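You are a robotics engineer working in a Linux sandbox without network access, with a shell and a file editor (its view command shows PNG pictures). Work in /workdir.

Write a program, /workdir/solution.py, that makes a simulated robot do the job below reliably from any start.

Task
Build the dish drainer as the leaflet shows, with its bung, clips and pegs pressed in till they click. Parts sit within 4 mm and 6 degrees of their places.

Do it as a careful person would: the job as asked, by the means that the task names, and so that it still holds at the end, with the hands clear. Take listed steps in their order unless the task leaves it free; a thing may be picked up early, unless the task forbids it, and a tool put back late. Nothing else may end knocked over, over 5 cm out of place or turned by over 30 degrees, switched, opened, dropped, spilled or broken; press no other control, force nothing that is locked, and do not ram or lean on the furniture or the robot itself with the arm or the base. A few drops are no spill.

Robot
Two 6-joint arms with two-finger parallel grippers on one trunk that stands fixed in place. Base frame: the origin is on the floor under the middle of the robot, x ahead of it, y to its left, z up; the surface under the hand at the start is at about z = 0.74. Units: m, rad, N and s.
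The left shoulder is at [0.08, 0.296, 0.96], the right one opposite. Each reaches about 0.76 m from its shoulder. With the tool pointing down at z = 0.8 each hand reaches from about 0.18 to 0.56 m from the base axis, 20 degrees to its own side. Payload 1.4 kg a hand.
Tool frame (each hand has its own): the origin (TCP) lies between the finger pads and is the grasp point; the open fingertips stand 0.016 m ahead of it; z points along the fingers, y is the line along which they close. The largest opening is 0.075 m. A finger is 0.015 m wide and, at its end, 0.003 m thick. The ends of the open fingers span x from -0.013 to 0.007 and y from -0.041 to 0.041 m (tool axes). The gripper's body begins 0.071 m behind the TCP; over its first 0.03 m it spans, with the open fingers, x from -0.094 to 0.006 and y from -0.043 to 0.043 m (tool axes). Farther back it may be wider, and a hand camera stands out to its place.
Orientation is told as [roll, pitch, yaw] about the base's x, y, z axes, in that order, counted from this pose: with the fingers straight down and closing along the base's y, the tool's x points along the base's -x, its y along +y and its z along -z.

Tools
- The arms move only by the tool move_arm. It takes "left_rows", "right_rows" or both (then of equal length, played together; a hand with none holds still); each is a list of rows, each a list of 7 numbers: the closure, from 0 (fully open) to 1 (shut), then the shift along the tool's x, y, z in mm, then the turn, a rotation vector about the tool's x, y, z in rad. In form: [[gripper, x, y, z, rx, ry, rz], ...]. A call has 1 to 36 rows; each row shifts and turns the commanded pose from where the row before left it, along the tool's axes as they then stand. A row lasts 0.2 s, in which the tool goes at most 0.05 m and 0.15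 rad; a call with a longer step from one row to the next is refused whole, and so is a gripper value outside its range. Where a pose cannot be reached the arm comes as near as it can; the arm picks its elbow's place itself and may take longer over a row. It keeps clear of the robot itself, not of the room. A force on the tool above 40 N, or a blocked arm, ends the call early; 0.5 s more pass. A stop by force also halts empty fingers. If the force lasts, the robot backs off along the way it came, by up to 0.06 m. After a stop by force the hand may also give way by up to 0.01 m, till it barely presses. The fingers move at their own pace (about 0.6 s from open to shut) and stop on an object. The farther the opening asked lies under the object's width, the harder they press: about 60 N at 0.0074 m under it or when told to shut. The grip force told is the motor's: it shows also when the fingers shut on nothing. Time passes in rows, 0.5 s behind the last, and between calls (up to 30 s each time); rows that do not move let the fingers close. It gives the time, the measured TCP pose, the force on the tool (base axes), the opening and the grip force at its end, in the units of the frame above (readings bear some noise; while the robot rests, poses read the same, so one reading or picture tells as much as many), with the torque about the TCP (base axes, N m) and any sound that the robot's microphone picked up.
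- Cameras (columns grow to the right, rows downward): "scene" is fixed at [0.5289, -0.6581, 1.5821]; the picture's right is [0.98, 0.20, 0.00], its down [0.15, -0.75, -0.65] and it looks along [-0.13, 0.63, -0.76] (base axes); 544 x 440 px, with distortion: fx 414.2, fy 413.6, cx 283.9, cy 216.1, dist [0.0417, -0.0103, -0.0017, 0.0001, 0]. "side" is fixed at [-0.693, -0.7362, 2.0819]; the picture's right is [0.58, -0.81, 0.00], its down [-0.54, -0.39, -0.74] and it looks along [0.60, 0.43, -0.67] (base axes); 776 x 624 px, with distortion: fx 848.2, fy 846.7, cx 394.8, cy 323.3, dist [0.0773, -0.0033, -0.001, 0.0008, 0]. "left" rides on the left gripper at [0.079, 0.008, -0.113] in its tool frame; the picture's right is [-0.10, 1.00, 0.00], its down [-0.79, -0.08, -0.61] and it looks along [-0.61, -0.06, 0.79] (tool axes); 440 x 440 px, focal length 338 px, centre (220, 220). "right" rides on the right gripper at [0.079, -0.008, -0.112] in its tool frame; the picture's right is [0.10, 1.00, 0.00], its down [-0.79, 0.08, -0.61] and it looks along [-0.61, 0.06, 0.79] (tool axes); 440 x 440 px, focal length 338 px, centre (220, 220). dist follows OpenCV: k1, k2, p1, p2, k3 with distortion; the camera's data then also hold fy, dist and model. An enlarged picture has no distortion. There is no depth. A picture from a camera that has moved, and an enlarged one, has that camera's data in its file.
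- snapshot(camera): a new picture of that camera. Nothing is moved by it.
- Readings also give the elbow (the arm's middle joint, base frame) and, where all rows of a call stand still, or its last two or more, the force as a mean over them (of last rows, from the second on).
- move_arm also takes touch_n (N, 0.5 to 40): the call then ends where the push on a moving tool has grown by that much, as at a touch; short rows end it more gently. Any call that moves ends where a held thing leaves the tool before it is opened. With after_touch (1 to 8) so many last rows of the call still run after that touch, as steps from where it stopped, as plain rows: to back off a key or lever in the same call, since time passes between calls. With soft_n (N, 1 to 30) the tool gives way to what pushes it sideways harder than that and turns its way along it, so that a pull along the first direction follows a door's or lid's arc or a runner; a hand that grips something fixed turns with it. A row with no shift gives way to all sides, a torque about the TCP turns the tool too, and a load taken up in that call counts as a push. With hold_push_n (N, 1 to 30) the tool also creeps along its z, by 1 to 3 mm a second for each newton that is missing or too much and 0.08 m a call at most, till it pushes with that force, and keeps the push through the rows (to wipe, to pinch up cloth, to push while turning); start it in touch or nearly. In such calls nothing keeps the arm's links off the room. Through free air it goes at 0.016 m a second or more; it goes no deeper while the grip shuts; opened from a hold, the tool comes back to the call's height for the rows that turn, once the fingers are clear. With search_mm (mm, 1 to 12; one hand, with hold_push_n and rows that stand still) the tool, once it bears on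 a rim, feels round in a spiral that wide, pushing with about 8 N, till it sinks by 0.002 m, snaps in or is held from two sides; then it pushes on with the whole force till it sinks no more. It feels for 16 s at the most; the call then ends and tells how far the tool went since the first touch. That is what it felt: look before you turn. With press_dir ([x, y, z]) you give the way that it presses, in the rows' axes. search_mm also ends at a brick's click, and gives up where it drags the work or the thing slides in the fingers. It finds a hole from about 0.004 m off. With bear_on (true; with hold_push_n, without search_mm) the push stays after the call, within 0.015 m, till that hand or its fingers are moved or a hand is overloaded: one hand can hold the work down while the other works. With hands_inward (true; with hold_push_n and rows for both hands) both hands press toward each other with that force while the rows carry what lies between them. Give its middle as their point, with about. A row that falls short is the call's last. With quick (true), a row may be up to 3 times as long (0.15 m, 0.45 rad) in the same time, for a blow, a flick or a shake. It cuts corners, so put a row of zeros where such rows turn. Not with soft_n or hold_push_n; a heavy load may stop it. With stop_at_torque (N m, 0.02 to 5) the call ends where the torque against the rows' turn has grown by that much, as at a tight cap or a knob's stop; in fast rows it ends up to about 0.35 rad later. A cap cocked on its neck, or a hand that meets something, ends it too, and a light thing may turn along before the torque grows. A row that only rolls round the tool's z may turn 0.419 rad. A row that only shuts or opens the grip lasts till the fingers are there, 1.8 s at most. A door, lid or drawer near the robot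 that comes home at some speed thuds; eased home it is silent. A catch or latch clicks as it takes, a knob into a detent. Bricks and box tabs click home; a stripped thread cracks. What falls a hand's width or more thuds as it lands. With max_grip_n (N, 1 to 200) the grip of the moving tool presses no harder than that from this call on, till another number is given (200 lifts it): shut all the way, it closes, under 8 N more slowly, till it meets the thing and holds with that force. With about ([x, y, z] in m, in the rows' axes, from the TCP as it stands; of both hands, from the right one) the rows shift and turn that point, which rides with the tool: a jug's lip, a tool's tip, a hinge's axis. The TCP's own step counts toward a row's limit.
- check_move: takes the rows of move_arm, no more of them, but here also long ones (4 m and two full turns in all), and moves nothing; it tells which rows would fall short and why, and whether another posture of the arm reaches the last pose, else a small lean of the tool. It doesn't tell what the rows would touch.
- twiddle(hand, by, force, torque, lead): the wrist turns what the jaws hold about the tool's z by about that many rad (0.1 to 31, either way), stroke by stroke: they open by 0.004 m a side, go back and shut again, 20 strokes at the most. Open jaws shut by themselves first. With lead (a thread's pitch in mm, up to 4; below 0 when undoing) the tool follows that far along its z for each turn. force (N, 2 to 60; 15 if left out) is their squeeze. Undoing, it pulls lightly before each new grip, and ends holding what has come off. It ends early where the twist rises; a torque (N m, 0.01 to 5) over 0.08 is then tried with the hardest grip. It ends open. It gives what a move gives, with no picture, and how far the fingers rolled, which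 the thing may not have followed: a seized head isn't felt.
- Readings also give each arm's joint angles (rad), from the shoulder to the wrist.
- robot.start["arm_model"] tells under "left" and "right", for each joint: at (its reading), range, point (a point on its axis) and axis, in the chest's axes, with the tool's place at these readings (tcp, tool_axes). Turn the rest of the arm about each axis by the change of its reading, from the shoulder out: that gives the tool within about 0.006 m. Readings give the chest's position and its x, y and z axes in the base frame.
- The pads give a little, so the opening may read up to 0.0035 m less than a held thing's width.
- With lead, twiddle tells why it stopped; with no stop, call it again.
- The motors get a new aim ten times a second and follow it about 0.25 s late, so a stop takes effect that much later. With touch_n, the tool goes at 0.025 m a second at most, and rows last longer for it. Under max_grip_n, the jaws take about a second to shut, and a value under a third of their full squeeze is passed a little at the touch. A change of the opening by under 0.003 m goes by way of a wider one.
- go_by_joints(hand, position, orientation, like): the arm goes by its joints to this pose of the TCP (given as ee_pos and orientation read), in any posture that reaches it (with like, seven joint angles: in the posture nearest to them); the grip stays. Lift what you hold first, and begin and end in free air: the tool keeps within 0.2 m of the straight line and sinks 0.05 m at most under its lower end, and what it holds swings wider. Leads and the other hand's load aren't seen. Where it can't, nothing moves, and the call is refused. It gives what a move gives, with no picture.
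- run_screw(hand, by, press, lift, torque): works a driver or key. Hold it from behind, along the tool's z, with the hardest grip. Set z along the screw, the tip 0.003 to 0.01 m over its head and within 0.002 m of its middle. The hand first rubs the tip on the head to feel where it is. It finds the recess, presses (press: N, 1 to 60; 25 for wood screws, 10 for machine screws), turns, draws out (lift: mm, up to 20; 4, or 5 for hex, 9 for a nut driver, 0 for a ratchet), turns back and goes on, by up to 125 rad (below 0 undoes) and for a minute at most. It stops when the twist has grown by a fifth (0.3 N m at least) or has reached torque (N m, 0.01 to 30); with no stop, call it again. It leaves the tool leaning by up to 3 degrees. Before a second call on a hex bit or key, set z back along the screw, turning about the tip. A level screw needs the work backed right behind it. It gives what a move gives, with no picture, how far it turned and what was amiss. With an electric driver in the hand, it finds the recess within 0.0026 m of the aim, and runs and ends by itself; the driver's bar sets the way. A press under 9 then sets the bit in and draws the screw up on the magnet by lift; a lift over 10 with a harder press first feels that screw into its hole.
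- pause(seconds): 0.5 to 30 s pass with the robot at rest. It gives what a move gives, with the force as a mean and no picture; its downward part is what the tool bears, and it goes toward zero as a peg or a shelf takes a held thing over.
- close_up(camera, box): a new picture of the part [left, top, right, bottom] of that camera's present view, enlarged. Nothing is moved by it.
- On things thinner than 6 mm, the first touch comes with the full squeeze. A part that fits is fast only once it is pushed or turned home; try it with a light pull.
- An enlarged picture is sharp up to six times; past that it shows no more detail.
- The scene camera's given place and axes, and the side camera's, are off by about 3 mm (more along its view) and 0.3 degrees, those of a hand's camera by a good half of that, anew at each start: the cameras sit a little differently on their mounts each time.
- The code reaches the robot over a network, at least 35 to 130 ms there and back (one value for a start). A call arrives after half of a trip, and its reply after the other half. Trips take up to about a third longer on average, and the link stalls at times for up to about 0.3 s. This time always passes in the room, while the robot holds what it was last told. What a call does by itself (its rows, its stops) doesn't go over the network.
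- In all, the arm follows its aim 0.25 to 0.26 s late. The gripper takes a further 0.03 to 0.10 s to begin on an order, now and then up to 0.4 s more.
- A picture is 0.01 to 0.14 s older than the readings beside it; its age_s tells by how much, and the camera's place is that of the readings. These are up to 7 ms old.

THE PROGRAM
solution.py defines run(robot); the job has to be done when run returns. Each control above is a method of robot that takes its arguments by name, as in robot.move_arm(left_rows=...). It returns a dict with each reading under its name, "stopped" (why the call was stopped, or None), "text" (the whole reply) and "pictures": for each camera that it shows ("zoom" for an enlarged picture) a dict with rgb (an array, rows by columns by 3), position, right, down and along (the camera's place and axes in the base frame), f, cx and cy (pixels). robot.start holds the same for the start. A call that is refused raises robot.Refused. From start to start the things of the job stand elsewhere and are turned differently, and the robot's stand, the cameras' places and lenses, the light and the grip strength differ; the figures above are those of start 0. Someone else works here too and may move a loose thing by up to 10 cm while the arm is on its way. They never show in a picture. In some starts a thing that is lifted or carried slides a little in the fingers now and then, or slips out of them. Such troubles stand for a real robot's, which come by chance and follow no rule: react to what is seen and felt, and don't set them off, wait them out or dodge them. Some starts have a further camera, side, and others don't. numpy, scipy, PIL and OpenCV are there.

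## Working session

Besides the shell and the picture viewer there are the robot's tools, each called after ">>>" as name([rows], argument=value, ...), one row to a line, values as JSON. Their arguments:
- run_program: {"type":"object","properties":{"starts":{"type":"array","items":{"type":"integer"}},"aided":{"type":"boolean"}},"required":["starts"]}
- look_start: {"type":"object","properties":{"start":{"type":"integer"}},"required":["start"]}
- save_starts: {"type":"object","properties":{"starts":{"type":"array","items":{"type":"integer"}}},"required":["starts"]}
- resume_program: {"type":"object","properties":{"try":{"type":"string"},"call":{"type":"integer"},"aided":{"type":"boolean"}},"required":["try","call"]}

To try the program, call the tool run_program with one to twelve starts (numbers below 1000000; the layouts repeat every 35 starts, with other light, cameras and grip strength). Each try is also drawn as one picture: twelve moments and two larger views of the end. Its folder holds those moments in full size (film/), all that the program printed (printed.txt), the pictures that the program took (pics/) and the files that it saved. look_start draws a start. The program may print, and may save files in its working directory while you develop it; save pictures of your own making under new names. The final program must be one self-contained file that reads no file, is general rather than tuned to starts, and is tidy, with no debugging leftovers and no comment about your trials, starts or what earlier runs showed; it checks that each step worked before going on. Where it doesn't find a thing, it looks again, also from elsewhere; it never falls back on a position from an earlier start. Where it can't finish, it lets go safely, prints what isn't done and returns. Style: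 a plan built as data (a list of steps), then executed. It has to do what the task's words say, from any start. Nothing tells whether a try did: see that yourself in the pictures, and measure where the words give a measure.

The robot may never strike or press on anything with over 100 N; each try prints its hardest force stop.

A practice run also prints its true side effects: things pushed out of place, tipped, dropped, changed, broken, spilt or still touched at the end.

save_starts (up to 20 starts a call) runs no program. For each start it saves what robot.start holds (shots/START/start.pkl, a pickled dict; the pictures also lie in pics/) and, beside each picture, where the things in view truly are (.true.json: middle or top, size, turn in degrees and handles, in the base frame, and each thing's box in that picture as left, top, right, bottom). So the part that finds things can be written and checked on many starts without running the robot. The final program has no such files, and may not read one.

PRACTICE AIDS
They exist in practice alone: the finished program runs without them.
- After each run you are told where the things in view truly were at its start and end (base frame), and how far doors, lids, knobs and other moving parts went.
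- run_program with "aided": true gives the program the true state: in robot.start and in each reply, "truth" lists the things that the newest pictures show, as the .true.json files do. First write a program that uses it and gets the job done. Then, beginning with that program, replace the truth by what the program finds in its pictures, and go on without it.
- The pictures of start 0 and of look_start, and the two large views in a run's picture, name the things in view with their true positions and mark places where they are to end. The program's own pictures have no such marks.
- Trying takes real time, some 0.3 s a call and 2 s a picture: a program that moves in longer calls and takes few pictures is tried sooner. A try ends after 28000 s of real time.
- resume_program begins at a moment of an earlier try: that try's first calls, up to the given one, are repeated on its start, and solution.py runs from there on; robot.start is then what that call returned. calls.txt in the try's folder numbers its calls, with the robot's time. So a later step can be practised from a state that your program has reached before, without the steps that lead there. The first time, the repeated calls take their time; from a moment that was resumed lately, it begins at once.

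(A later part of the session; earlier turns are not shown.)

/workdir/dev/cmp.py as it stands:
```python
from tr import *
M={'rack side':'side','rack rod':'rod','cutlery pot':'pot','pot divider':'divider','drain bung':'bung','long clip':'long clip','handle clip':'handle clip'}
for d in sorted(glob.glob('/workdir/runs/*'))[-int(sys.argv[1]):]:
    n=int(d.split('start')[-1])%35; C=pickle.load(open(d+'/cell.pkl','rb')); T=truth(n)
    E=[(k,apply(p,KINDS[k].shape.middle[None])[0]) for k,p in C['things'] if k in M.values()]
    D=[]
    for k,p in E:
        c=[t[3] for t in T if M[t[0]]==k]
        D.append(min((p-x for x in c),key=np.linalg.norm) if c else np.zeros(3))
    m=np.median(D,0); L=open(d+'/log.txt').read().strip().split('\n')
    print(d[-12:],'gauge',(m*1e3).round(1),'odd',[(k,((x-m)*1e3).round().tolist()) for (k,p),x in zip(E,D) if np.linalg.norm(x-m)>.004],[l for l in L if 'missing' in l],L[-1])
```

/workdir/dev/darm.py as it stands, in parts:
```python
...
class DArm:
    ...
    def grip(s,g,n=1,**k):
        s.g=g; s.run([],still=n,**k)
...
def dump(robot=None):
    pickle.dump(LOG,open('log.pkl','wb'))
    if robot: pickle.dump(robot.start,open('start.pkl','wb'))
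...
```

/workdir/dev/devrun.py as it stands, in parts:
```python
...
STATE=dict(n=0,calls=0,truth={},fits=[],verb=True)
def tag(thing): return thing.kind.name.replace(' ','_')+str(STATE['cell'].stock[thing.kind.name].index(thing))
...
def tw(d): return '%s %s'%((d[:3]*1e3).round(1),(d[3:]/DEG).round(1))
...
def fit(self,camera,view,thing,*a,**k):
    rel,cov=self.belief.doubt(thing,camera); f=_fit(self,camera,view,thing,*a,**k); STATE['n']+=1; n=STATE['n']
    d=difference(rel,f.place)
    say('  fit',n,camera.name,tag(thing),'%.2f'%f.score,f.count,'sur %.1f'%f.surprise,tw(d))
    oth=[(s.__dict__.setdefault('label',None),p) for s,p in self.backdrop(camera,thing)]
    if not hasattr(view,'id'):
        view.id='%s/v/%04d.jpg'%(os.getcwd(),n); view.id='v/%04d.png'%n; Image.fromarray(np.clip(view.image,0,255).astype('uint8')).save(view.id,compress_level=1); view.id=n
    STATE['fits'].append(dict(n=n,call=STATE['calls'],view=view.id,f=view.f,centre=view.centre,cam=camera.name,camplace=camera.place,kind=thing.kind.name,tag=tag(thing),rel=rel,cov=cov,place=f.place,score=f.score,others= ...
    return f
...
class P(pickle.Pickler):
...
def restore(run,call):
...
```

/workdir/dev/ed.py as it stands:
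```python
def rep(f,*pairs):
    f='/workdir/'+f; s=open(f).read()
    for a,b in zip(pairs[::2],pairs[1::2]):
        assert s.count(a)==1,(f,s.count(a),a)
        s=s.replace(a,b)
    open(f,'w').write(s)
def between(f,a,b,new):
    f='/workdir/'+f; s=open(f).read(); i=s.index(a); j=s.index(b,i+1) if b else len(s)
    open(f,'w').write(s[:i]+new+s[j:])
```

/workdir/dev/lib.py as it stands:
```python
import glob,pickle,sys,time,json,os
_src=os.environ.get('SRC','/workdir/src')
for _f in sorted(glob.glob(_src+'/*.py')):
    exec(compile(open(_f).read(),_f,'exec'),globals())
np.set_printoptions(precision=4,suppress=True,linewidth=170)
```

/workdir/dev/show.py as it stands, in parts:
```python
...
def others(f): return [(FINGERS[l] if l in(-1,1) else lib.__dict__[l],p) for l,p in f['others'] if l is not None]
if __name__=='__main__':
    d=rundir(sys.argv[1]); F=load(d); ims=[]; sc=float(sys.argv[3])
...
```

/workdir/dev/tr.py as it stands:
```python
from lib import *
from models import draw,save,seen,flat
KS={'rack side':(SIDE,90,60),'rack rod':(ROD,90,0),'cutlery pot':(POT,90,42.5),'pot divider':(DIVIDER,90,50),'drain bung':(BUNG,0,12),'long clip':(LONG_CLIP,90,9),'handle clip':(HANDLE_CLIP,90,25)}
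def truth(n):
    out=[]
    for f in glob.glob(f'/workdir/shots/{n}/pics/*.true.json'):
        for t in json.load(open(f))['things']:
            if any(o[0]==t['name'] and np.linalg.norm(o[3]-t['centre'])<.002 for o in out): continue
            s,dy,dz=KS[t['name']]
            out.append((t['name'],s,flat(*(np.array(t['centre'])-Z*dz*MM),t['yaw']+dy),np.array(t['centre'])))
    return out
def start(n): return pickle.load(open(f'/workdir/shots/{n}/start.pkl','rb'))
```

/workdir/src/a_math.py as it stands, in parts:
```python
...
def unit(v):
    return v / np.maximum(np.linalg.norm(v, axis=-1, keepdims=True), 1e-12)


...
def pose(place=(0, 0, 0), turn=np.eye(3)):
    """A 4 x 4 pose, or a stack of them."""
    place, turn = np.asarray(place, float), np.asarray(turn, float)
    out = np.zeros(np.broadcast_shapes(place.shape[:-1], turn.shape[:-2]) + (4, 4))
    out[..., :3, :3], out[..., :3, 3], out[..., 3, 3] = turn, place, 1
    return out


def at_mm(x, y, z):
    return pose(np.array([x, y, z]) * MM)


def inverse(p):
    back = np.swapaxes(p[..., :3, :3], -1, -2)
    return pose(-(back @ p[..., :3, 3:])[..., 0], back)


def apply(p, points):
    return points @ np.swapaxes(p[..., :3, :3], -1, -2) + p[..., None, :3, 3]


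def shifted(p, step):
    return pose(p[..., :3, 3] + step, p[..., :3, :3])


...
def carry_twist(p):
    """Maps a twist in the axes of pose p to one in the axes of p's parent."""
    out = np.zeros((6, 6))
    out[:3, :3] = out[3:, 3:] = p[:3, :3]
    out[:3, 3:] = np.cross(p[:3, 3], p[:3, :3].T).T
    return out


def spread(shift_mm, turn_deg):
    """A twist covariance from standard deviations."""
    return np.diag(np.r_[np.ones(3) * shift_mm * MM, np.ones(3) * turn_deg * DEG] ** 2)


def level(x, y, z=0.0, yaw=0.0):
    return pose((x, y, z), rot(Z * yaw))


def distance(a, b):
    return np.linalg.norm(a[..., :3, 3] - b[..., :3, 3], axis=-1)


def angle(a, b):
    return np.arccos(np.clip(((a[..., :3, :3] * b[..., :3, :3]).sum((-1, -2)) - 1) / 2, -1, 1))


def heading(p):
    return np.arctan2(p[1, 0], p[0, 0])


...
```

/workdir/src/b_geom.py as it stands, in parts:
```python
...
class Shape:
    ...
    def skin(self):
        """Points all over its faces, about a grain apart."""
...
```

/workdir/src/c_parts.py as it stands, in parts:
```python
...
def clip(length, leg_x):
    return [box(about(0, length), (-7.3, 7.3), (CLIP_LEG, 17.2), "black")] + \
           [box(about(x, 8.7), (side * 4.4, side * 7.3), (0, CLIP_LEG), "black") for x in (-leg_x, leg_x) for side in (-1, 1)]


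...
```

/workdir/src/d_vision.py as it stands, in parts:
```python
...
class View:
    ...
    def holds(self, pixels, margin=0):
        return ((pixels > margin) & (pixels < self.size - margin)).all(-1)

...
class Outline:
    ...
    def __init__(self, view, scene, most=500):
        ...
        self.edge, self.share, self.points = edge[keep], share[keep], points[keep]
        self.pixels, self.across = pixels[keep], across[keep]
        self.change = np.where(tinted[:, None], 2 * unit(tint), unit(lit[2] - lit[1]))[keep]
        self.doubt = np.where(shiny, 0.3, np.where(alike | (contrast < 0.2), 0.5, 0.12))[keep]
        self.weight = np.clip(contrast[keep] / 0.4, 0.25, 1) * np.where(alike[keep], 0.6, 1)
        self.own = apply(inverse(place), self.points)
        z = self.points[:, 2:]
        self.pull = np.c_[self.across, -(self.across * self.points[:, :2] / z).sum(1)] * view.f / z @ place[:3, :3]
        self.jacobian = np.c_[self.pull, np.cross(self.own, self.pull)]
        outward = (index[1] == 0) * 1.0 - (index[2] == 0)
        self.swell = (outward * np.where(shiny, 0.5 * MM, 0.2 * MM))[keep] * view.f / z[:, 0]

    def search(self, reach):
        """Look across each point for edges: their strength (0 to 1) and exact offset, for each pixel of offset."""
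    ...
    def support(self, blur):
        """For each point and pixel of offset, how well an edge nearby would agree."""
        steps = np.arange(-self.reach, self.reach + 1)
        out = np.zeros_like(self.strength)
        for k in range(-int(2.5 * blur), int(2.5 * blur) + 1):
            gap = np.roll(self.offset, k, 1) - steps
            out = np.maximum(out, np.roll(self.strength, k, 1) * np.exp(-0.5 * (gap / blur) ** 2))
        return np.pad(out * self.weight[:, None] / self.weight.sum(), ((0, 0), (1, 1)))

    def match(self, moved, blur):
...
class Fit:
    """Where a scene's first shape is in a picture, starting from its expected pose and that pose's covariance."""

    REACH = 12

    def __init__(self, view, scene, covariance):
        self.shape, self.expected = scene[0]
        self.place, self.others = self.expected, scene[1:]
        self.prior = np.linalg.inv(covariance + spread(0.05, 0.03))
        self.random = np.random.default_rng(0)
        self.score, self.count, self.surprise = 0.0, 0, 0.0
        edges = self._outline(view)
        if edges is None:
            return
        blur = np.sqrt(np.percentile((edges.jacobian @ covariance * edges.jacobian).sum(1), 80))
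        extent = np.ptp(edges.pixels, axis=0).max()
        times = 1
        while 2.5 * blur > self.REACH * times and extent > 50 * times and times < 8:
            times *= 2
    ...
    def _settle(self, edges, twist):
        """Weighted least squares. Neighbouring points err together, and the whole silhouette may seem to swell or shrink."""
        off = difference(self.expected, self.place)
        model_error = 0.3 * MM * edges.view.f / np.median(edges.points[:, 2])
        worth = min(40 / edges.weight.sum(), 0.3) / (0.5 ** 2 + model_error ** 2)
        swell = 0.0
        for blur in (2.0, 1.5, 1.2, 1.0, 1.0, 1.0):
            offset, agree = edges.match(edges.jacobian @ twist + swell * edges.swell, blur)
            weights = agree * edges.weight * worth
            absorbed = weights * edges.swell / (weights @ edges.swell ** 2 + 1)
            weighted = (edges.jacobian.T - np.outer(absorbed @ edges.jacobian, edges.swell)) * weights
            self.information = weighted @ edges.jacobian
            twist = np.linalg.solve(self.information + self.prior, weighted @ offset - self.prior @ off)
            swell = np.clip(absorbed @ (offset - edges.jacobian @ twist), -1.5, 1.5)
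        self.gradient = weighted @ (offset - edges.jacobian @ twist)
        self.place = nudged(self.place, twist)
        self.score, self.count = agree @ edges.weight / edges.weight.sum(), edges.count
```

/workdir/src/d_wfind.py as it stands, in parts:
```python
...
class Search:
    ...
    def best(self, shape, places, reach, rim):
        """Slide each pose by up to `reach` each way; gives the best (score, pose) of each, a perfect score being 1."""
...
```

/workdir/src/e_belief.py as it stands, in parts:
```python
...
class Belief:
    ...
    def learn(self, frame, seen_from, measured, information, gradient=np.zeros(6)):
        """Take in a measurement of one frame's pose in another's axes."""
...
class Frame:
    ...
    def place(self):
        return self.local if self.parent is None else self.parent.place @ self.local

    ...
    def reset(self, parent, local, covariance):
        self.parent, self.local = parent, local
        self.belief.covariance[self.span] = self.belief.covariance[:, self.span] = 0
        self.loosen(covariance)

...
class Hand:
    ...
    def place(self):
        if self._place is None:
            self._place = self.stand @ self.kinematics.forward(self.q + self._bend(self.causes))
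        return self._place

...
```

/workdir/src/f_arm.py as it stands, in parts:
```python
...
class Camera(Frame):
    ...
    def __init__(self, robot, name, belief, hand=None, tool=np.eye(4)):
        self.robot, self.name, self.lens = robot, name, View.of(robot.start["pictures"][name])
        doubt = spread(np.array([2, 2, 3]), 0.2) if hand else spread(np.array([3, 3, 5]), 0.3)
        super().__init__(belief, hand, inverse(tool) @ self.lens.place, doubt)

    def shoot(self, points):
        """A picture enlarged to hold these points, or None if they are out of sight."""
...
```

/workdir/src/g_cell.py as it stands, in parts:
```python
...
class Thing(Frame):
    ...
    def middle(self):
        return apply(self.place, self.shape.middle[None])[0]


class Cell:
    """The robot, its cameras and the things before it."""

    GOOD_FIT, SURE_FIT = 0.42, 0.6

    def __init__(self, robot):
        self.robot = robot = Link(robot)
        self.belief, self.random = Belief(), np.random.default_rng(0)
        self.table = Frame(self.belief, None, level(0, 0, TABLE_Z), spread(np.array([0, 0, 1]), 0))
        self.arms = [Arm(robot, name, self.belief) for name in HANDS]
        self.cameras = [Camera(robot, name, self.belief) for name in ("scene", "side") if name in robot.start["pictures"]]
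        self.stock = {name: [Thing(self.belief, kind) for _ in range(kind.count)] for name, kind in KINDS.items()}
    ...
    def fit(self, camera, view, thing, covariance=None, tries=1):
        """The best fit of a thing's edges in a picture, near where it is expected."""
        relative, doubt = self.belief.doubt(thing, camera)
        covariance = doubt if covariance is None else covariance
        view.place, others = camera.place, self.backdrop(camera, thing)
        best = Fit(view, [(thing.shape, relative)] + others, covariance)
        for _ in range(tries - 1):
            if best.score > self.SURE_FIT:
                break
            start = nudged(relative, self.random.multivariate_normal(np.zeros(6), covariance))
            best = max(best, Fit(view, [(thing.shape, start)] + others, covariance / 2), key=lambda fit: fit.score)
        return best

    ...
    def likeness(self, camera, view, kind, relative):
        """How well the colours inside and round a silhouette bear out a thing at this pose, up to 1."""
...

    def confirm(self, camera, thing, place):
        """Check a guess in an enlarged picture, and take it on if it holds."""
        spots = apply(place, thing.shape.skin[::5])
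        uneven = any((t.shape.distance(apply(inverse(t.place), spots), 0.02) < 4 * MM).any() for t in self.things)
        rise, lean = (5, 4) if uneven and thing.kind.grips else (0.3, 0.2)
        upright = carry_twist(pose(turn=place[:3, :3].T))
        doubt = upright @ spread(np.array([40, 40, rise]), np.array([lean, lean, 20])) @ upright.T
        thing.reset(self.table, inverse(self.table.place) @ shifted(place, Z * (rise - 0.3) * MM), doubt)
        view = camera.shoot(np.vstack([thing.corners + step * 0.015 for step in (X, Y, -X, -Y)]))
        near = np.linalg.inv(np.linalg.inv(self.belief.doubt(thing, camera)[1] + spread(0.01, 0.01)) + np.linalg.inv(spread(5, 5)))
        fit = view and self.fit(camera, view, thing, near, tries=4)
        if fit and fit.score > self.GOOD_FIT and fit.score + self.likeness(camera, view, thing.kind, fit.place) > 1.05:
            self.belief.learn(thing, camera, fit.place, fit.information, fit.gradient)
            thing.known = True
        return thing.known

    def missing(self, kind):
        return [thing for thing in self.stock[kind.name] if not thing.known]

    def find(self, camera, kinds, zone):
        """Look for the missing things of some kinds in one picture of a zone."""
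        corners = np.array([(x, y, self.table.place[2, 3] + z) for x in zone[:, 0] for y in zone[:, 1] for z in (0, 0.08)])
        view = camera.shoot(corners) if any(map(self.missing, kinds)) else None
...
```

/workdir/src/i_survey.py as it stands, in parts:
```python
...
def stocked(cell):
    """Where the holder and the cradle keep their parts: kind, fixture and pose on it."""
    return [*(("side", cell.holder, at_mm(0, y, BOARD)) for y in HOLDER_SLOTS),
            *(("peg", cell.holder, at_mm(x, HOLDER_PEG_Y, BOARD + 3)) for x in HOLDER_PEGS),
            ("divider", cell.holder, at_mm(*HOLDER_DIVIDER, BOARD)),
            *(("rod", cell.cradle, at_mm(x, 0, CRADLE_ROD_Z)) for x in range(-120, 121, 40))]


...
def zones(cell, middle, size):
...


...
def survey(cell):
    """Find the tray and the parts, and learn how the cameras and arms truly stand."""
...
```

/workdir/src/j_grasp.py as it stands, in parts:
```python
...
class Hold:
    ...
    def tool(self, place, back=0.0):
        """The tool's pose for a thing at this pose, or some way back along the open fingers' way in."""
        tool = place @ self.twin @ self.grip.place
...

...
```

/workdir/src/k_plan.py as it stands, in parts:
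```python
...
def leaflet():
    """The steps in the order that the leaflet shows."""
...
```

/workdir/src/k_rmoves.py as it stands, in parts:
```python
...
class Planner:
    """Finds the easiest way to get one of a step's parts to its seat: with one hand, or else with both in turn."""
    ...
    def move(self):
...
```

```bash
cd /workdir/dev; python - <<'E'
from ed import *
rep('src/d_vision.py',
"""        self.jacobian = np.c_[self.pull, np.cross(self.own, self.pull)]
""","""        self.jacobian = np.c_[self.pull, np.cross(self.own, self.pull)]
        length = np.argmax(shape.high - shape.low)
        beyond = self.own[:, length] > shape.middle[length]
        self.end_weights = self.weight * abs(unit(self.pull)[:, length]) * np.array([beyond, ~beyond])
""",
"""        return np.pad(out * self.weight[:, None] / self.weight.sum(), ((0, 0), (1, 1)))
""","""        ends = self.end_weights.sum(0)
        weight = self.weight + ends * np.clip(0.25 * self.weight.sum() / (ends.sum() + 1e-6) - 1, 0, 4)
        return np.pad(out * weight[:, None] / weight.sum(), ((0, 0), (1, 1)))
""",
"""    \"\"\"Where a scene's first shape is in a picture, starting from its expected pose and that pose's covariance.\"\"\"
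""","""    \"\"\"Where a scene's first shape is in a picture, starting from its expected pose and that pose's covariance.

    `score` tells how much of its outline lies on edges, and `ends` the same for the worse of its two ends.
    \"\"\"
""",
"self.score, self.count, self.surprise = 0.0, 0, 0.0","self.score, self.ends, self.count, self.surprise = 0.0, 0.0, 0, 0.0",
"""        self.score, self.count = agree @ edges.weight / edges.weight.sum(), edges.count
""","""        self.score, self.count = agree @ edges.weight / edges.weight.sum(), edges.count
        amounts = edges.end_weights.sum(1)
        shown = amounts > max(0.15 * amounts.max(), 1)
        self.ends = min((edges.end_weights @ agree)[shown] / amounts[shown]) * (0.2 + 0.4 * shown.sum()) if shown.any() else 0.3
""")
rep('src/g_cell.py',
"""            if best.score > self.SURE_FIT:
                break""","""            if best.score > self.SURE_FIT and best.ends > self.GOOD_ENDS:
                break""",
"key=lambda fit: fit.score)","key=lambda fit: fit.score + fit.ends / 3)",
"GOOD_FIT, SURE_FIT = 0.42, 0.6","GOOD_FIT, SURE_FIT, GOOD_ENDS = 0.42, 0.6, 0.28")
between('src/g_cell.py','    def confirm(','    def missing(','''    def confirm(self, camera, thing, place):
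        """Check a guess in an enlarged picture, and take it on if it holds."""
        spots = apply(place, thing.shape.skin[::5])
        uneven = thing.kind.grips and any((t.shape.distance(apply(inverse(t.place), spots), 0.02) < 4 * MM).any() for t in self.things)
        sight = camera.place[:3, 3] - place[:3, 3]
        rise, lean = sight / sight[2] * (7 * MM if uneven else 0.3 * MM), 4 if uneven else 0.2
        upright = carry_twist(pose(turn=place[:3, :3].T))

        def doubt(shift_mm, turn_deg):
            lifted = np.outer(np.r_[rise, 0, 0, 0], np.r_[rise, 0, 0, 0])
            return upright @ (spread(np.array([shift_mm, shift_mm, 0.1]), np.array([lean, lean, turn_deg])) + lifted) @ upright.T

        thing.reset(self.table, inverse(self.table.place) @ shifted(place, rise * bool(uneven)), doubt(40, 20))
        view = camera.shoot(np.vstack([thing.corners + step * 0.015 for step in (X, Y, -X, -Y)]))
        fit = view and self.fit(camera, view, thing, self.belief.doubt(self.table, camera)[1] * 0 + doubt(7, 5) + spread(1.5, 0.2), tries=5)
        if fit and fit.score > self.GOOD_FIT and fit.ends > self.GOOD_ENDS \\
                and fit.score + fit.ends + self.likeness(camera, view, thing.kind, fit.place) / 2 > 1.05:
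            self.belief.learn(thing, camera, fit.place, fit.information, fit.gradient)
            thing.known = True
        return thing.known

''')
rep('src/g_cell.py',"self.belief.doubt(self.table, camera)[1] * 0 + doubt(7, 5) + spread(1.5, 0.2)","doubt(7, 5) + spread(2.5, 0.3)")
rep('dev/devrun.py',"'%.2f'%f.score,f.count,'sur %.1f'%f.surprise,tw(d))","'%.2f'%f.score,f.count,'sur %.1f'%f.surprise,'e%.2f'%f.ends,tw(d))")
E
cat > ../solution.py <<'E'
import sys; sys.path.insert(0,'/workdir/dev')
from devrun import *
@wrap
def run(cell): survey(cell)
E
```

```text
(no output)
```

>>> run_program(starts=[1,4,5,6,9,11])

```text
start 1: the program ran to its end; ended at 85 s after 75 calls; force stops 0; side effects: none; picture: runs/025_start1/film.png
truly, at the start (base frame, m): rack side middle [0.428, -0.201, 0.808], turned -85.0 degrees; rack side middle [0.433, -0.266, 0.808], turned -85.0 degrees; rack rod middle [0.246, 0.445, 0.761], turned -88.0 degrees; rack rod middle [0.186, 0.411, 0.746], turned -90.0 degrees; rack rod middle [0.326, 0.448, 0.761], turned -88.0 degrees; rack rod middle [0.365, 0.449, 0.761], turned -88.0 degrees; rack rod middle [0.406, 0.451, 0.761], turned -88.0 degrees; rack rod middle [0.446, 0.452, 0.761], turned -88.0 degrees; rack rod middle [0.575, 0.446, 0.75], turned 153.0 degrees; cutlery pot middle [0.256, -0.25, 0.79], turned 167.0 degrees; pot divider middle [0.279, -0.339, 0.798], turned -85.0 degrees; drain bung middle [0.27, -0.044, 0.752], turned 44.0 degrees; long clip middle [0.202, 0.216, 0.749], turned 156.0 degrees; handle clip middle [0.276, 0.19, 0.765], turned -10.0 degrees; long clip middle [0.245, 0.067, 0.749], turned 11.0 degrees; handle clip middle [0.183, 0.066, 0.765], turned 33.0 degrees
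truly, at the end (base frame, m): rack side middle [0.428, -0.201, 0.808], turned -85.0 degrees; rack side middle [0.433, -0.266, 0.808], turned -85.0 degrees; rack rod middle [0.246, 0.445, 0.761], turned -88.0 degrees; rack rod middle [0.186, 0.411, 0.746], turned -90.0 degrees; rack rod middle [0.326, 0.448, 0.761], turned -88.0 degrees; rack rod middle [0.365, 0.449, 0.761], turned -88.0 degrees; rack rod middle [0.406, 0.451, 0.761], turned -88.0 degrees; rack rod middle [0.446, 0.452, 0.761], turned -88.0 degrees; rack rod middle [0.575, 0.446, 0.75], turned 153.0 degrees; cutlery pot middle [0.256, -0.25, 0.79], turned 167.0 degrees; pot divider middle [0.279, -0.339, 0.798], turned -85.0 degrees; drain bung middle [0.27, -0.044, 0.752], turned 44.0 degrees; long clip middle [0.202, 0.216, 0.749], turned 156.0 degrees; handle clip middle [0.276, 0.19, 0.765], turned -10.0 degrees; long clip middle [0.245, 0.067, 0.749], turned 11.0 degrees; handle clip middle [0.183, 0.066, 0.765], turned 33.0 degrees

start 4: the program ran to its end; ended at 82 s after 61 calls; force stops 0; side effects: none; picture: runs/025_start4/film.png
truly, at the start (base frame, m): rack side middle [0.39, -0.115, 0.808], turned -90.0 degrees; rack side middle [0.39, -0.18, 0.808], turned -90.0 degrees; rack rod middle [0.199, 0.486, 0.761], turned -86.0 degrees; rack rod middle [0.239, 0.489, 0.761], turned -86.0 degrees; rack rod middle [0.279, 0.492, 0.761], turned -86.0 degrees; rack rod middle [0.318, 0.495, 0.761], turned -86.0 degrees; rack rod middle [0.359, 0.498, 0.761], turned -86.0 degrees; rack rod middle [0.399, 0.501, 0.761], turned -86.0 degrees; rack rod middle [0.515, 0.546, 0.75], turned 56.0 degrees; cutlery pot middle [0.605, -0.199, 0.782], turned 13.0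 degrees; pot divider middle [0.23, -0.24, 0.798], turned -90.0 degrees; drain bung middle [0.26, 0.172, 0.752], turned 45.0 degrees; long clip middle [0.246, 0.269, 0.749], turned 174.0 degrees; handle clip middle [0.19, 0.191, 0.765], turned 18.0 degrees; long clip middle [0.231, 0.054, 0.749], turned 18.0 degrees; handle clip middle [0.2, -0.056, 0.765], turned -97.0 degrees
truly, at the end (base frame, m): rack side middle [0.39, -0.115, 0.808], turned -90.0 degrees; rack side middle [0.39, -0.18, 0.808], turned -90.0 degrees; rack rod middle [0.199, 0.486, 0.761], turned -86.0 degrees; rack rod middle [0.239, 0.489, 0.761], turned -86.0 degrees; rack rod middle [0.279, 0.492, 0.761], turned -86.0 degrees; rack rod middle [0.318, 0.495, 0.761], turned -86.0 degrees; rack rod middle [0.359, 0.498, 0.761], turned -86.0 degrees; rack rod middle [0.399, 0.501, 0.761], turned -86.0 degrees; rack rod middle [0.515, 0.546, 0.75], turned 56.0 degrees; cutlery pot middle [0.605, -0.199, 0.782], turned 13.0 degrees; pot divider middle [0.23, -0.24, 0.798], turned -90.0 degrees; drain bung middle [0.26, 0.172, 0.752], turned 45.0 degrees; long clip middle [0.246, 0.269, 0.749], turned 174.0 degrees; handle clip middle [0.19, 0.191, 0.765], turned 18.0 degrees; long clip middle [0.231, 0.054, 0.749], turned 18.0 degrees; handle clip middle [0.2, -0.056, 0.765], turned -97.0 degrees

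start 5: the program ran to its end; ended at 95 s after 69 calls; force stops 0; side effects: none; picture: runs/025_start5/film.png
truly, at the start (base frame, m): rack side middle [0.475, -0.194, 0.808], turned -89.0 degrees; rack side middle [0.477, -0.259, 0.808], turned -89.0 degrees; rack rod middle [0.33, 0.357, 0.761], turned -82.0 degrees; rack rod middle [0.257, 0.429, 0.746], turned 87.0 degrees; rack rod middle [0.409, 0.368, 0.761], turned -82.0 degrees; rack rod middle [0.448, 0.373, 0.761], turned -82.0 degrees; rack rod middle [0.489, 0.379, 0.761], turned -82.0 degrees; rack rod middle [0.528, 0.384, 0.761], turned -82.0 degrees; rack rod middle [0.682, 0.396, 0.746], turned -58.0 degrees; cutlery pot middle [0.379, -0.441, 0.782], turned -95.0 degrees; pot divider middle [0.318, -0.324, 0.798], turned -89.0 degrees; drain bung middle [0.338, -0.026, 0.752], turned -51.0 degrees; long clip middle [0.263, 0.198, 0.749], turned 8.0 degrees; handle clip middle [0.325, -0.134, 0.765], turned 96.0 degrees; long clip middle [0.29, 0.056, 0.749], turned -7.0 degrees; handle clip middle [0.356, 0.073, 0.765], turned 21.0 degrees
truly, at the end (base frame, m): rack side middle [0.475, -0.194, 0.808], turned -89.0 degrees; rack side middle [0.477, -0.259, 0.808], turned -89.0 degrees; rack rod middle [0.33, 0.357, 0.761], turned -82.0 degrees; rack rod middle [0.257, 0.429, 0.746], turned 87.0 degrees; rack rod middle [0.409, 0.368, 0.761], turned -82.0 degrees; rack rod middle [0.448, 0.373, 0.761], turned -82.0 degrees; rack rod middle [0.489, 0.379, 0.761], turned -82.0 degrees; rack rod middle [0.528, 0.384, 0.761], turned -82.0 degrees; rack rod middle [0.682, 0.396, 0.746], turned -58.0 degrees; cutlery pot middle [0.379, -0.441, 0.782], turned -95.0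 degrees; pot divider middle [0.318, -0.324, 0.798], turned -89.0 degrees; drain bung middle [0.338, -0.026, 0.752], turned -51.0 degrees; long clip middle [0.263, 0.198, 0.749], turned 8.0 degrees; handle clip middle [0.325, -0.134, 0.765], turned 96.0 degrees; long clip middle [0.29, 0.056, 0.749], turned -7.0 degrees; handle clip middle [0.356, 0.073, 0.765], turned 21.0 degrees

start 6: the program ran to its end; ended at 89 s after 74 calls; force stops 0; side effects: none; picture: runs/025_start6/film.png
truly, at the start (base frame, m): rack side middle [0.39, -0.215, 0.808], turned -90.0 degrees; rack side middle [0.39, -0.28, 0.808], turned -90.0 degrees; rack rod middle [0.238, 0.386, 0.761], turned -97.0 degrees; rack rod middle [0.187, 0.447, 0.746], turned -89.0 degrees; rack rod middle [0.317, 0.376, 0.761], turned -97.0 degrees; rack rod middle [0.367, 0.448, 0.761], turned -101.0 degrees; rack rod middle [0.396, 0.365, 0.761], turned -97.0 degrees; rack rod middle [0.436, 0.36, 0.761], turned -97.0 degrees; rack rod middle [0.557, 0.397, 0.75], turned 53.0 degrees; cutlery pot middle [0.351, -0.47, 0.782], turned 117.0 degrees; pot divider middle [0.23, -0.34, 0.798], turned -90.0 degrees; drain bung middle [0.258, -0.151, 0.752], turned -161.0 degrees; long clip middle [0.243, 0.185, 0.749], turned -16.0 degrees; handle clip middle [0.241, -0.038, 0.765], turned -3.0 degrees; long clip middle [0.191, -0.099, 0.749], turned -21.0 degrees; handle clip middle [0.254, 0.068, 0.765], turned 153.0 degrees
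truly, at the end (base frame, m): rack side middle [0.39, -0.215, 0.808], turned -90.0 degrees; rack side middle [0.39, -0.28, 0.808], turned -90.0 degrees; rack rod middle [0.238, 0.386, 0.761], turned -97.0 degrees; rack rod middle [0.187, 0.447, 0.746], turned -89.0 degrees; rack rod middle [0.317, 0.376, 0.761], turned -97.0 degrees; rack rod middle [0.367, 0.448, 0.761], turned -101.0 degrees; rack rod middle [0.396, 0.365, 0.761], turned -97.0 degrees; rack rod middle [0.436, 0.36, 0.761], turned -97.0 degrees; rack rod middle [0.557, 0.397, 0.75], turned 53.0 degrees; cutlery pot middle [0.351, -0.47, 0.782], turned 117.0 degrees; pot divider middle [0.23, -0.34, 0.798], turned -90.0 degrees; drain bung middle [0.258, -0.151, 0.752], turned -161.0 degrees; long clip middle [0.243, 0.185, 0.749], turned -16.0 degrees; handle clip middle [0.241, -0.038, 0.765], turned -3.0 degrees; long clip middle [0.191, -0.099, 0.749], turned -21.0 degrees; handle clip middle [0.254, 0.068, 0.765], turned 153.0 degrees

start 9: the program ran to its end; ended at 82 s after 59 calls; force stops 0; side effects: none; picture: runs/025_start9/film.png
truly, at the start (base frame, m): rack side middle [0.452, -0.149, 0.808], turned -91.0 degrees; rack side middle [0.45, -0.214, 0.808], turned -91.0 degrees; rack rod middle [0.35, 0.444, 0.761], turned -85.0 degrees; rack rod middle [0.39, 0.448, 0.761], turned -85.0 degrees; rack rod middle [0.43, 0.451, 0.761], turned -85.0 degrees; rack rod middle [0.469, 0.455, 0.761], turned -85.0 degrees; rack rod middle [0.242, 0.498, 0.746], turned 88.0 degrees; rack rod middle [0.55, 0.462, 0.761], turned -85.0 degrees; rack rod middle [0.637, 0.532, 0.75], turned -121.0 degrees; cutlery pot middle [0.522, -0.414, 0.782], turned -117.0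 degrees; pot divider middle [0.289, -0.27, 0.798], turned -91.0 degrees; drain bung middle [0.26, 0.095, 0.752], turned 90.0 degrees; long clip middle [0.254, 0.197, 0.749], turned 0.0 degrees; handle clip middle [0.295, 0.305, 0.765], turned -3.0 degrees; long clip middle [0.265, 0.01, 0.749], turned 35.0 degrees; handle clip middle [0.311, 0.212, 0.765], turned -157.0 degrees
truly, at the end (base frame, m): rack side middle [0.452, -0.149, 0.808], turned -91.0 degrees; rack side middle [0.45, -0.214, 0.808], turned -91.0 degrees; rack rod middle [0.35, 0.444, 0.761], turned -85.0 degrees; rack rod middle [0.39, 0.448, 0.761], turned -85.0 degrees; rack rod middle [0.43, 0.451, 0.761], turned -85.0 degrees; rack rod middle [0.469, 0.455, 0.761], turned -85.0 degrees; rack rod middle [0.242, 0.498, 0.746], turned 88.0 degrees; rack rod middle [0.55, 0.462, 0.761], turned -85.0 degrees; rack rod middle [0.637, 0.532, 0.75], turned -121.0 degrees; cutlery pot middle [0.522, -0.414, 0.782], turned -117.0 degrees; pot divider middle [0.289, -0.27, 0.798], turned -91.0 degrees; drain bung middle [0.26, 0.095, 0.752], turned 90.0 degrees; long clip middle [0.254, 0.197, 0.749], turned 0.0 degrees; handle clip middle [0.295, 0.305, 0.765], turned -3.0 degrees; long clip middle [0.265, 0.01, 0.749], turned 35.0 degrees; handle clip middle [0.311, 0.212, 0.765], turned -157.0 degrees

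start 11: the program ran to its end; ended at 94 s after 71 calls; force stops 0; side effects: none; picture: runs/025_start11/film.png
truly, at the start (base frame, m): rack side middle [0.471, -0.117, 0.808], turned -90.0 degrees; rack side middle [0.471, -0.182, 0.808], turned -90.0 degrees; rack rod middle [0.339, 0.571, 0.746], turned 73.0 degrees; rack rod middle [0.425, 0.481, 0.761], turned -92.0 degrees; rack rod middle [0.465, 0.48, 0.761], turned -92.0 degrees; rack rod middle [0.504, 0.478, 0.761], turned -92.0 degrees; rack rod middle [0.545, 0.477, 0.761], turned -92.0 degrees; rack rod middle [0.585, 0.475, 0.761], turned -92.0 degrees; rack rod middle [0.692, 0.503, 0.75], turned 43.0 degrees; cutlery pot middle [0.553, -0.354, 0.782], turned -84.0 degrees; pot divider middle [0.311, -0.241, 0.798], turned -90.0 degrees; drain bung middle [0.333, 0.049, 0.752], turned 114.0 degrees; long clip middle [0.34, 0.346, 0.749], turned -119.0 degrees; handle clip middle [0.356, 0.199, 0.765], turned -152.0 degrees; long clip middle [0.292, 0.175, 0.749], turned 4.0 degrees; handle clip middle [0.307, -0.055, 0.765], turned 97.0 degrees
truly, at the end (base frame, m): rack side middle [0.471, -0.117, 0.808], turned -90.0 degrees; rack side middle [0.471, -0.182, 0.808], turned -90.0 degrees; rack rod middle [0.339, 0.571, 0.746], turned 73.0 degrees; rack rod middle [0.425, 0.481, 0.761], turned -92.0 degrees; rack rod middle [0.465, 0.48, 0.761], turned -92.0 degrees; rack rod middle [0.504, 0.478, 0.761], turned -92.0 degrees; rack rod middle [0.545, 0.477, 0.761], turned -92.0 degrees; rack rod middle [0.585, 0.475, 0.761], turned -92.0 degrees; rack rod middle [0.692, 0.503, 0.75], turned 43.0 degrees; cutlery pot middle [0.553, -0.354, 0.782], turned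 -84.0 degrees; pot divider middle [0.311, -0.241, 0.798], turned -90.0 degrees; drain bung middle [0.333, 0.049, 0.752], turned 114.0 degrees; long clip middle [0.34, 0.346, 0.749], turned -119.0 degrees; handle clip middle [0.356, 0.199, 0.765], turned -152.0 degrees; long clip middle [0.292, 0.175, 0.749], turned 4.0 degrees; handle clip middle [0.307, -0.055, 0.765], turned 97.0 degrees
```

```bash
cd /workdir/dev; python cmp.py 6 | cut -c1-260; cat > off.py <<'E'
"""offline cells from saved starts: fixtures from the start pictures, parts from the truth"""
from devrun import *
from tr import truth,start
M={'rack side':'side','rack rod':'rod','cutlery pot':'pot','pot divider':'divider','drain bung':'bung','long clip':'long clip','handle clip':'handle clip'}
class Fake(Spy):
    class Refused(Exception): pass
    def __init__(s,n): s.start=start(n)
    def snapshot(s,camera): return dict(text='',pictures={camera:s.start['pictures'][camera]})
    def close_up(s,camera,box): return dict(text='',pictures={'zoom':s.start['pictures'][camera]})
if __name__=='__main__':
  os.makedirs('/tmp/w/v',exist_ok=True); os.chdir('/tmp/w')
  for n in map(int,sys.argv[1:]):
    STATE['log']=open('/dev/null','w'); r=STATE['robot']=Fake(n); cell=STATE['cell']=Cell(r)
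    Cell.GOOD_ENDS=0.1
    for c in cell.cameras: cell.find(c,[KINDS[k] for k in ("tray","leaflet","holder","cradle")],zones(cell,np.array([.5,.05,.74]),np.array([.8,1.4])))
    T=truth(n); sides=sorted([t for t in T if t[0]=='rack side'],key=lambda t:t[3][1])
    cell.holder.reset(cell.table,inverse(cell.table.place)@shifted(sides[0][2],-Z*8*MM),spread(1,1)); cell.holder.known=True
    def put_(k,p):
        t=cell.missing(KINDS[k])[0]; t.reset(cell.table,inverse(cell.table.place)@p,spread(1,1)); t.known=True
    for t in T:
        p=t[2]
        if t[0]=='cutlery pot': p=shifted(p,Z*.0005)
        put_(M[t[0]],p)
    for k,f,l in stocked(cell):
        if k=='peg': put_(k,f.place@l)
    rods=[t for t in cell.stock['rod'] if t.known and abs(t.place[2,3]-.761)<.001]
    if cell.cradle.known:
        L=inverse(cell.cradle.place)@rods[1].place; x=L[0,3]/MM; 
        p=rods[1].place@at_mm(-np.sign(L[0,0])*round(x/40)*40,0,-21); cell.cradle.reset(cell.table,inverse(cell.table.place)@p,spread(1,1))
    os.makedirs('/workdir/runs/000_off%02d'%n,exist_ok=True); P(open('/workdir/runs/000_off%02d/ck0000.pkl'%n,'wb')).dump((cell,0))
    print(n,cell.tray.place[:2,3].round(3),'%.0f'%(heading(cell.tray.place)/DEG),cell.extent.ravel().round(2),[tag(t) for g in cell.stock.values() for t in g if not t.known],flush=True)
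E
(python off.py $(seq 0 11) > /tmp/o1 2>&1 &  python off.py $(seq 12 23) > /tmp/o2 2>&1; wait); cat /tmp/o1 /tmp/o2
```

```text
s/025_start1 gauge [-3.5 -0.3 -0.8] odd [('pot', [-1.0, -4.0, -2.0])] ['[75] missing []'] [75] real time 178 cpu 29
/025_start11 gauge [-2.9 -0.6  0.1] odd [('rod', [-0.0, -4.0, 1.0])] ['[71] missing []'] [71] real time 176 cpu 28
s/025_start4 gauge [-0.9 -0.8 -0.5] odd [('rod', [-2.0, -5.0, 3.0])] ['[61] missing []'] [61] real time 152 cpu 20
s/025_start5 gauge [-5.5 -0.5 -0.2] odd [('long clip', [2.0, -4.0, -0.0])] ['[69] missing []'] [69] real time 162 cpu 23
s/025_start6 gauge [-7.1  1.9 -0.1] odd [('rod', [-2.0, 14.0, -8.0])] ['[74] missing []'] [74] real time 179 cpu 34
s/025_start9 gauge [-8.3  2.6  0.3] odd [('rod', [0.0, -5.0, 2.0])] ['[59] missing []'] [59] real time 145 cpu 21
0 [0.451 0.032] -1 [ 0.18 -0.57  0.9   0.63] []
1 [0.399 0.084] 0 [ 0.13 -0.52  0.84  0.68] []
2 [0.453 0.083] -0 [ 0.2  -0.52  0.9   0.68] []
3 [0.552 0.037] 0 [ 0.29 -0.57  1.    0.63] []
4 [0.411 0.134] 0 [ 0.15 -0.47  0.85  0.74] []
5 [0.502 0.035] 0 [ 0.22 -0.57  0.94  0.64] []
6 [0.398 0.038] -0 [ 0.14 -0.57  0.84  0.64] []
7 [0.502 0.132] -0 [ 0.24 -0.47  0.94  0.75] []
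8 [ 0.54  -0.014] 0 [ 0.28 -0.62  0.99  0.59] []
9 [0.447 0.09 ] -0 [ 0.19 -0.52  0.89  0.7 ] []
10 [ 0.495 -0.015] 0 [ 0.24 -0.62  0.94  0.58] []
11 [0.503 0.135] -0 [ 0.24 -0.47  0.94  0.74] []
12 [ 0.401 -0.012] -0 [ 0.15 -0.62  0.85  0.59] []
13 [ 0.452 -0.019] -0 [ 0.19 -0.62  0.89  0.59] []
14 [0.905 0.225] -40 [ 0.23 -0.62  0.94  0.6 ] ['tray0', 'cradle0']
15 [ 0.504 -0.02 ] -0 [ 0.24 -0.62  0.94  0.58] []
16 [ 0.557 -0.018] -1 [ 0.29 -0.62  1.01  0.6 ] []
17 [ 0.408 -0.061] 0 [ 0.14 -0.68  0.85  0.53] []
18 [0.498 0.136] -0 [ 0.24 -0.47  0.94  0.73] []
19 [0.502 0.083] -0 [ 0.24 -0.52  0.94  0.7 ] []
20 [0.494 0.088] 0 [ 0.23 -0.52  0.94  0.7 ] []
21 [0.492 0.085] -0 [ 0.24 -0.52  0.94  0.68] []
22 [0.554 0.032] -0 [ 0.29 -0.58  1.    0.64] []
23 [0.55  0.035] -0 [ 0.29 -0.56  1.01  0.64] []
```

```bash
cd /workdir/dev; python - <<'E'
from devrun import *
STATE['log']=sys.stdout
cell=restore('000_off14',0)
cell.tray.reset(cell.table,level(.5,-.015),spread(1,1)); cell.tray.known=True
rods=sorted([t for t in cell.stock['rod'] if abs(t.place[2,3]-.761)<.001],key=lambda t:t.place[0,3]); print([t.place[:2,3] for t in rods])
cell.cradle.reset(cell.table,inverse(cell.table.place)@pose((rods[3].place[:3,3]-Z*.021),rods[3].place[:3,:3]),spread(1,1)); cell.cradle.known=True
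P(open('/workdir/runs/000_off14/ck0000.pkl','wb')).dump((cell,0))
E
cat > t_plan.py <<'E'
from devrun import *
STATE['log']=sys.stdout
lim=float(os.environ.get('LIM',8)); only=os.environ.get('ONLY','').split(',')
def hs(h,p): return '%s %s lean %.0f roll %.0f op %.0f'%(h.arm.name[0],((h.grip.place@PAD)[:3,3]*1e3).round().astype(int),np.arccos(-h.tool(p)[2,2])/DEG,np.arcsin(h.tool(p)[2,1])/DEG,h.opening*1e3)
for n in sys.argv[1:]:
    run='000_off%02d'%int(n); cell=restore(run,0); PL=leaflet(); T0=time.time(); out=[]; relays=0
    for i,step in enumerate(PL):
        k=0
        while not step.thing:
            k+=1; t0=time.time(); skip=only!=[''] and step.part not in only
            m=Planner(cell,step,PL[i+1:]).move() if k<5 and not skip else None
            if not m:
                t=[t for t in cell.stock[step.part] if not t.fitted][0]; goal=step; t.known=True
                if not skip: out.append('   %d %s NONE %s'%(i,step.part,t.middle.round(2)))
            else:
                t,goal=m.thing,m.goal; relays+=goal is not step or bool(m.meeting)
                if m.cost>lim or time.time()-t0>12: out.append(' '.join(map(str,['  ',i,tag(t),t.middle[:2].round(2),'%.1f'%m.cost,hs(m.take,t.place),'' if goal is step else 'via %s'%goal.place(cell)[:2,3].round(2),*([m.meeting[0][:2,3]]+[hs(h,m.meeting[0]) for h in m.meeting[1:]] if m.meeting else []),'%.0fs'%(time.time()-t0)])))
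            t.reset(cell.table,inverse(cell.table.place)@goal.place(cell),spread(1,1))
            if goal is step: t.fitted=True; step.thing=t
    print(n,cell.tray.place[:2,3].round(2),'relays',relays,'%.0fs'%(time.time()-T0),*['\n'+o for o in out],flush=True)
E
cat > pp.sh <<'E'
#!/bin/bash
cd /workdir/dev; export OMP_NUM_THREADS=1 OPENBLAS_NUM_THREADS=1
printf '%s\n' "$@" | xargs -P2 -n1 python t_plan.py 2>&1
E
chmod +x pp.sh; LIM=12 ./pp.sh $(seq 0 23)
```

```text
[array([0.4 , 0.32]), array([0.44 , 0.325]), array([0.48, 0.33]), array([0.518, 0.334]), array([0.559, 0.339]), array([0.599, 0.344])]
0 [0.45 0.03] relays 1 20s
1 [0.4  0.08] relays 1 24s 
   8 long clip NONE [0.2  0.22 0.75] 
   11 rod NONE [0.19 0.41 0.75] 
   13 handle clip NONE [0.18 0.07 0.76]
3 [0.55 0.04] relays 2 20s 
   0 bung NONE [ 0.69 -0.28  0.75] 
   11 rod NONE [0.72 0.38 0.76] 
   19 divider NONE [ 0.38 -0.34  0.8 ]
2 [0.45 0.08] relays 3 37s
4 [0.41 0.13] relays 2 24s 
   13 handle clip NONE [0.19 0.19 0.76]
5 [0.5  0.03] relays 1 23s 
   11 rod NONE [0.68 0.4  0.75]
6 [0.4  0.04] relays 0 20s 
   8 long clip NONE [ 0.19 -0.1   0.75] 
   11 rod NONE [0.19 0.45 0.75]
7 [0.5  0.13] relays 1 21s 
   19 divider NONE [ 0.34 -0.25  0.8 ]
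8 [ 0.54 -0.01] relays 1 30s 
   11 rod NONE [0.33 0.32 0.75] 
   18 pot NONE [ 0.73 -0.48  0.78]
9 [0.45 0.09] relays 1 18s
10 [ 0.5  -0.02] relays 2 26s
11 [0.5  0.14] relays 2 26s 
   11 rod NONE [0.69 0.5  0.75]
12 [ 0.4  -0.01] relays 0 17s 
   8 long clip NONE [0.19 0.08 0.75] 
   11 rod NONE [0.58 0.43 0.75]
13 [ 0.45 -0.02] relays 1 20s 
   11 rod NONE [0.68 0.3  0.75]
14 [ 0.5  -0.02] relays 0 14s 
   11 rod NONE [0.73 0.36 0.75]
15 [ 0.5  -0.02] relays 1 20s
16 [ 0.56 -0.02] relays 1 23s 
   11 rod NONE [0.71 0.33 0.75]
17 [ 0.41 -0.06] relays 2 32s 
   7 long clip NONE [0.19 0.05 0.75] 
   10 rod NONE [0.18 0.31 0.75] 
   11 rod NONE [0.63 0.34 0.75]
18 [0.5  0.14] relays 1 19s 
   11 rod NONE [0.69 0.52 0.75]
19 [0.5  0.08] relays 3 21s 
   11 rod NONE [0.71 0.42 0.75] 
   19 divider0 [ 0.33 -0.29] 15.1 r [  0 -11  68] lean 45 roll 0 op 23  [0.3  0.06] r [  0 -11  68] lean 45 roll 0 op 23 l [ 0  0 93] lean 50 roll 0 op 23 5s
20 [0.49 0.09] relays 3 28s 
   11 rod NONE [0.71 0.43 0.75]
21 [0.49 0.09] relays 3 20s
22 [0.55 0.03] relays 1 18s 
   11 rod NONE [0.76 0.32 0.75] 
   19 divider NONE [ 0.4  -0.33  0.8 ]
23 [0.55 0.03] relays 0 17s 
   11 rod NONE [0.77 0.38 0.75] 
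   19 divider NONE [ 0.43 -0.41  0.8 ]
```

```bash
cd /workdir/dev; python - <<'E'
from devrun import *
STATE['log']=sys.stdout
cell=restore('000_off01',0)
for a in cell.arms[:1]:
    k=a.kinematics; print('zero',k.zero,'\nlimits',k.limits.T,'\npoints\n',k.points,'\naxes\n',k.axes,'\ntool',k.tool[:3,3],'wrist',k.wrist,k.wrist_in_tool,'flat',np.round(k.flat,3))
    s,e,kn,w=k.flat; print('upper',abs(e-s),'fore',abs(kn-e),'k-w',abs(w-kn),'straight q2',k.zero[2]+np.angle((kn-e)/(e-s)))
print(cell.arms[0].hand.foot.local[:3,3],cell.arms[0].hand.errors.reshape(4,6)/DEG)
for r in ('025_start1','025_start4','025_start6'):
    d='/workdir/runs/'+r; c=restore(r,int(sorted(glob.glob(d+'/ck*'))[-1][-8:-4]))
    for a in c.arms: print(a.hand.foot.local[:3,3],(a.hand.errors.reshape(4,6)/DEG)[1:3].round(1).tolist())
E
```

```text
zero [0.2149 0.1381 1.6907 1.3111 1.5685 0.2149] 
limits [[-2.5831 -1.5359  0.0349 -1.5359  0.0349 -2.0595]
 [ 3.0194  2.0595  3.0543  1.5359  3.1067  2.0595]] 
points
 [[0.06   0.2999 0.9192]
 [0.0795 0.2956 0.9601]
 [0.115  0.2879 1.2216]
 [0.3614 0.2341 1.2171]
 [0.4001 0.2256 1.1432]
 [0.3616 0.234  1.1078]] 
axes
 [[ 0.      0.     -1.    ]
 [ 0.2133  0.977   0.    ]
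 [ 0.2133  0.977   0.    ]
 [ 0.2133  0.977   0.    ]
 [ 0.977  -0.2133  0.0018]
 [-0.0012  0.0027  1.    ]] 
tool [0.3178 0.2336 0.9768] wrist [0.3616 0.2341 1.1431] [-0.044   0.0001 -0.1663] flat [0.02 +0.041j 0.056+0.302j 0.308+0.298j 0.309+0.224j]
upper 0.26401096108779337 fore 0.25224521793280913 k-w 0.07396935075014849 straight q2 0.24009145997356018
[0.06   0.2999 0.9192] [[0.   0.   0.   0.   0.   0.  ]
 [0.   0.   0.   0.   0.   0.  ]
 [0.   0.03 0.05 0.4  0.4  0.  ]
 [0.   0.   0.   0.15 0.15 0.  ]]
[0.0658 0.299  0.9192] [[0.0, 0.2, -0.0, 1.6, 0.6, 1.0], [0.0, 0.0, 0.0, 0.4, 0.5, 0.0]]
[ 0.0468 -0.3017  0.9236] [[-0.2, -0.4, 0.3, -2.7, -0.3, 3.3], [0.0, 0.0, 0.0, 0.4, 0.3, 0.0]]
[0.0487 0.298  0.9215] [[-0.1, 0.2, 0.5, -3.3, 0.4, 0.9], [0.0, 0.0, 0.0, 0.4, 0.4, 0.0]]
[ 0.0598 -0.299   0.9202] [[0.0, -0.3, -0.2, 0.7, 1.5, 1.0], [0.0, 0.0, 0.0, 0.4, 0.4, 0.0]]
[0.053  0.3004 0.9234] [[-0.3, -0.2, 0.4, -1.0, -0.3, 1.8], [0.0, 0.1, 0.1, 0.4, 0.4, 0.0]]
[ 0.0552 -0.295   0.9213] [[-0.1, -0.1, 0.2, -0.1, 0.6, -2.5], [0.0, 0.0, 0.0, 0.4, 0.4, 0.0]]
```

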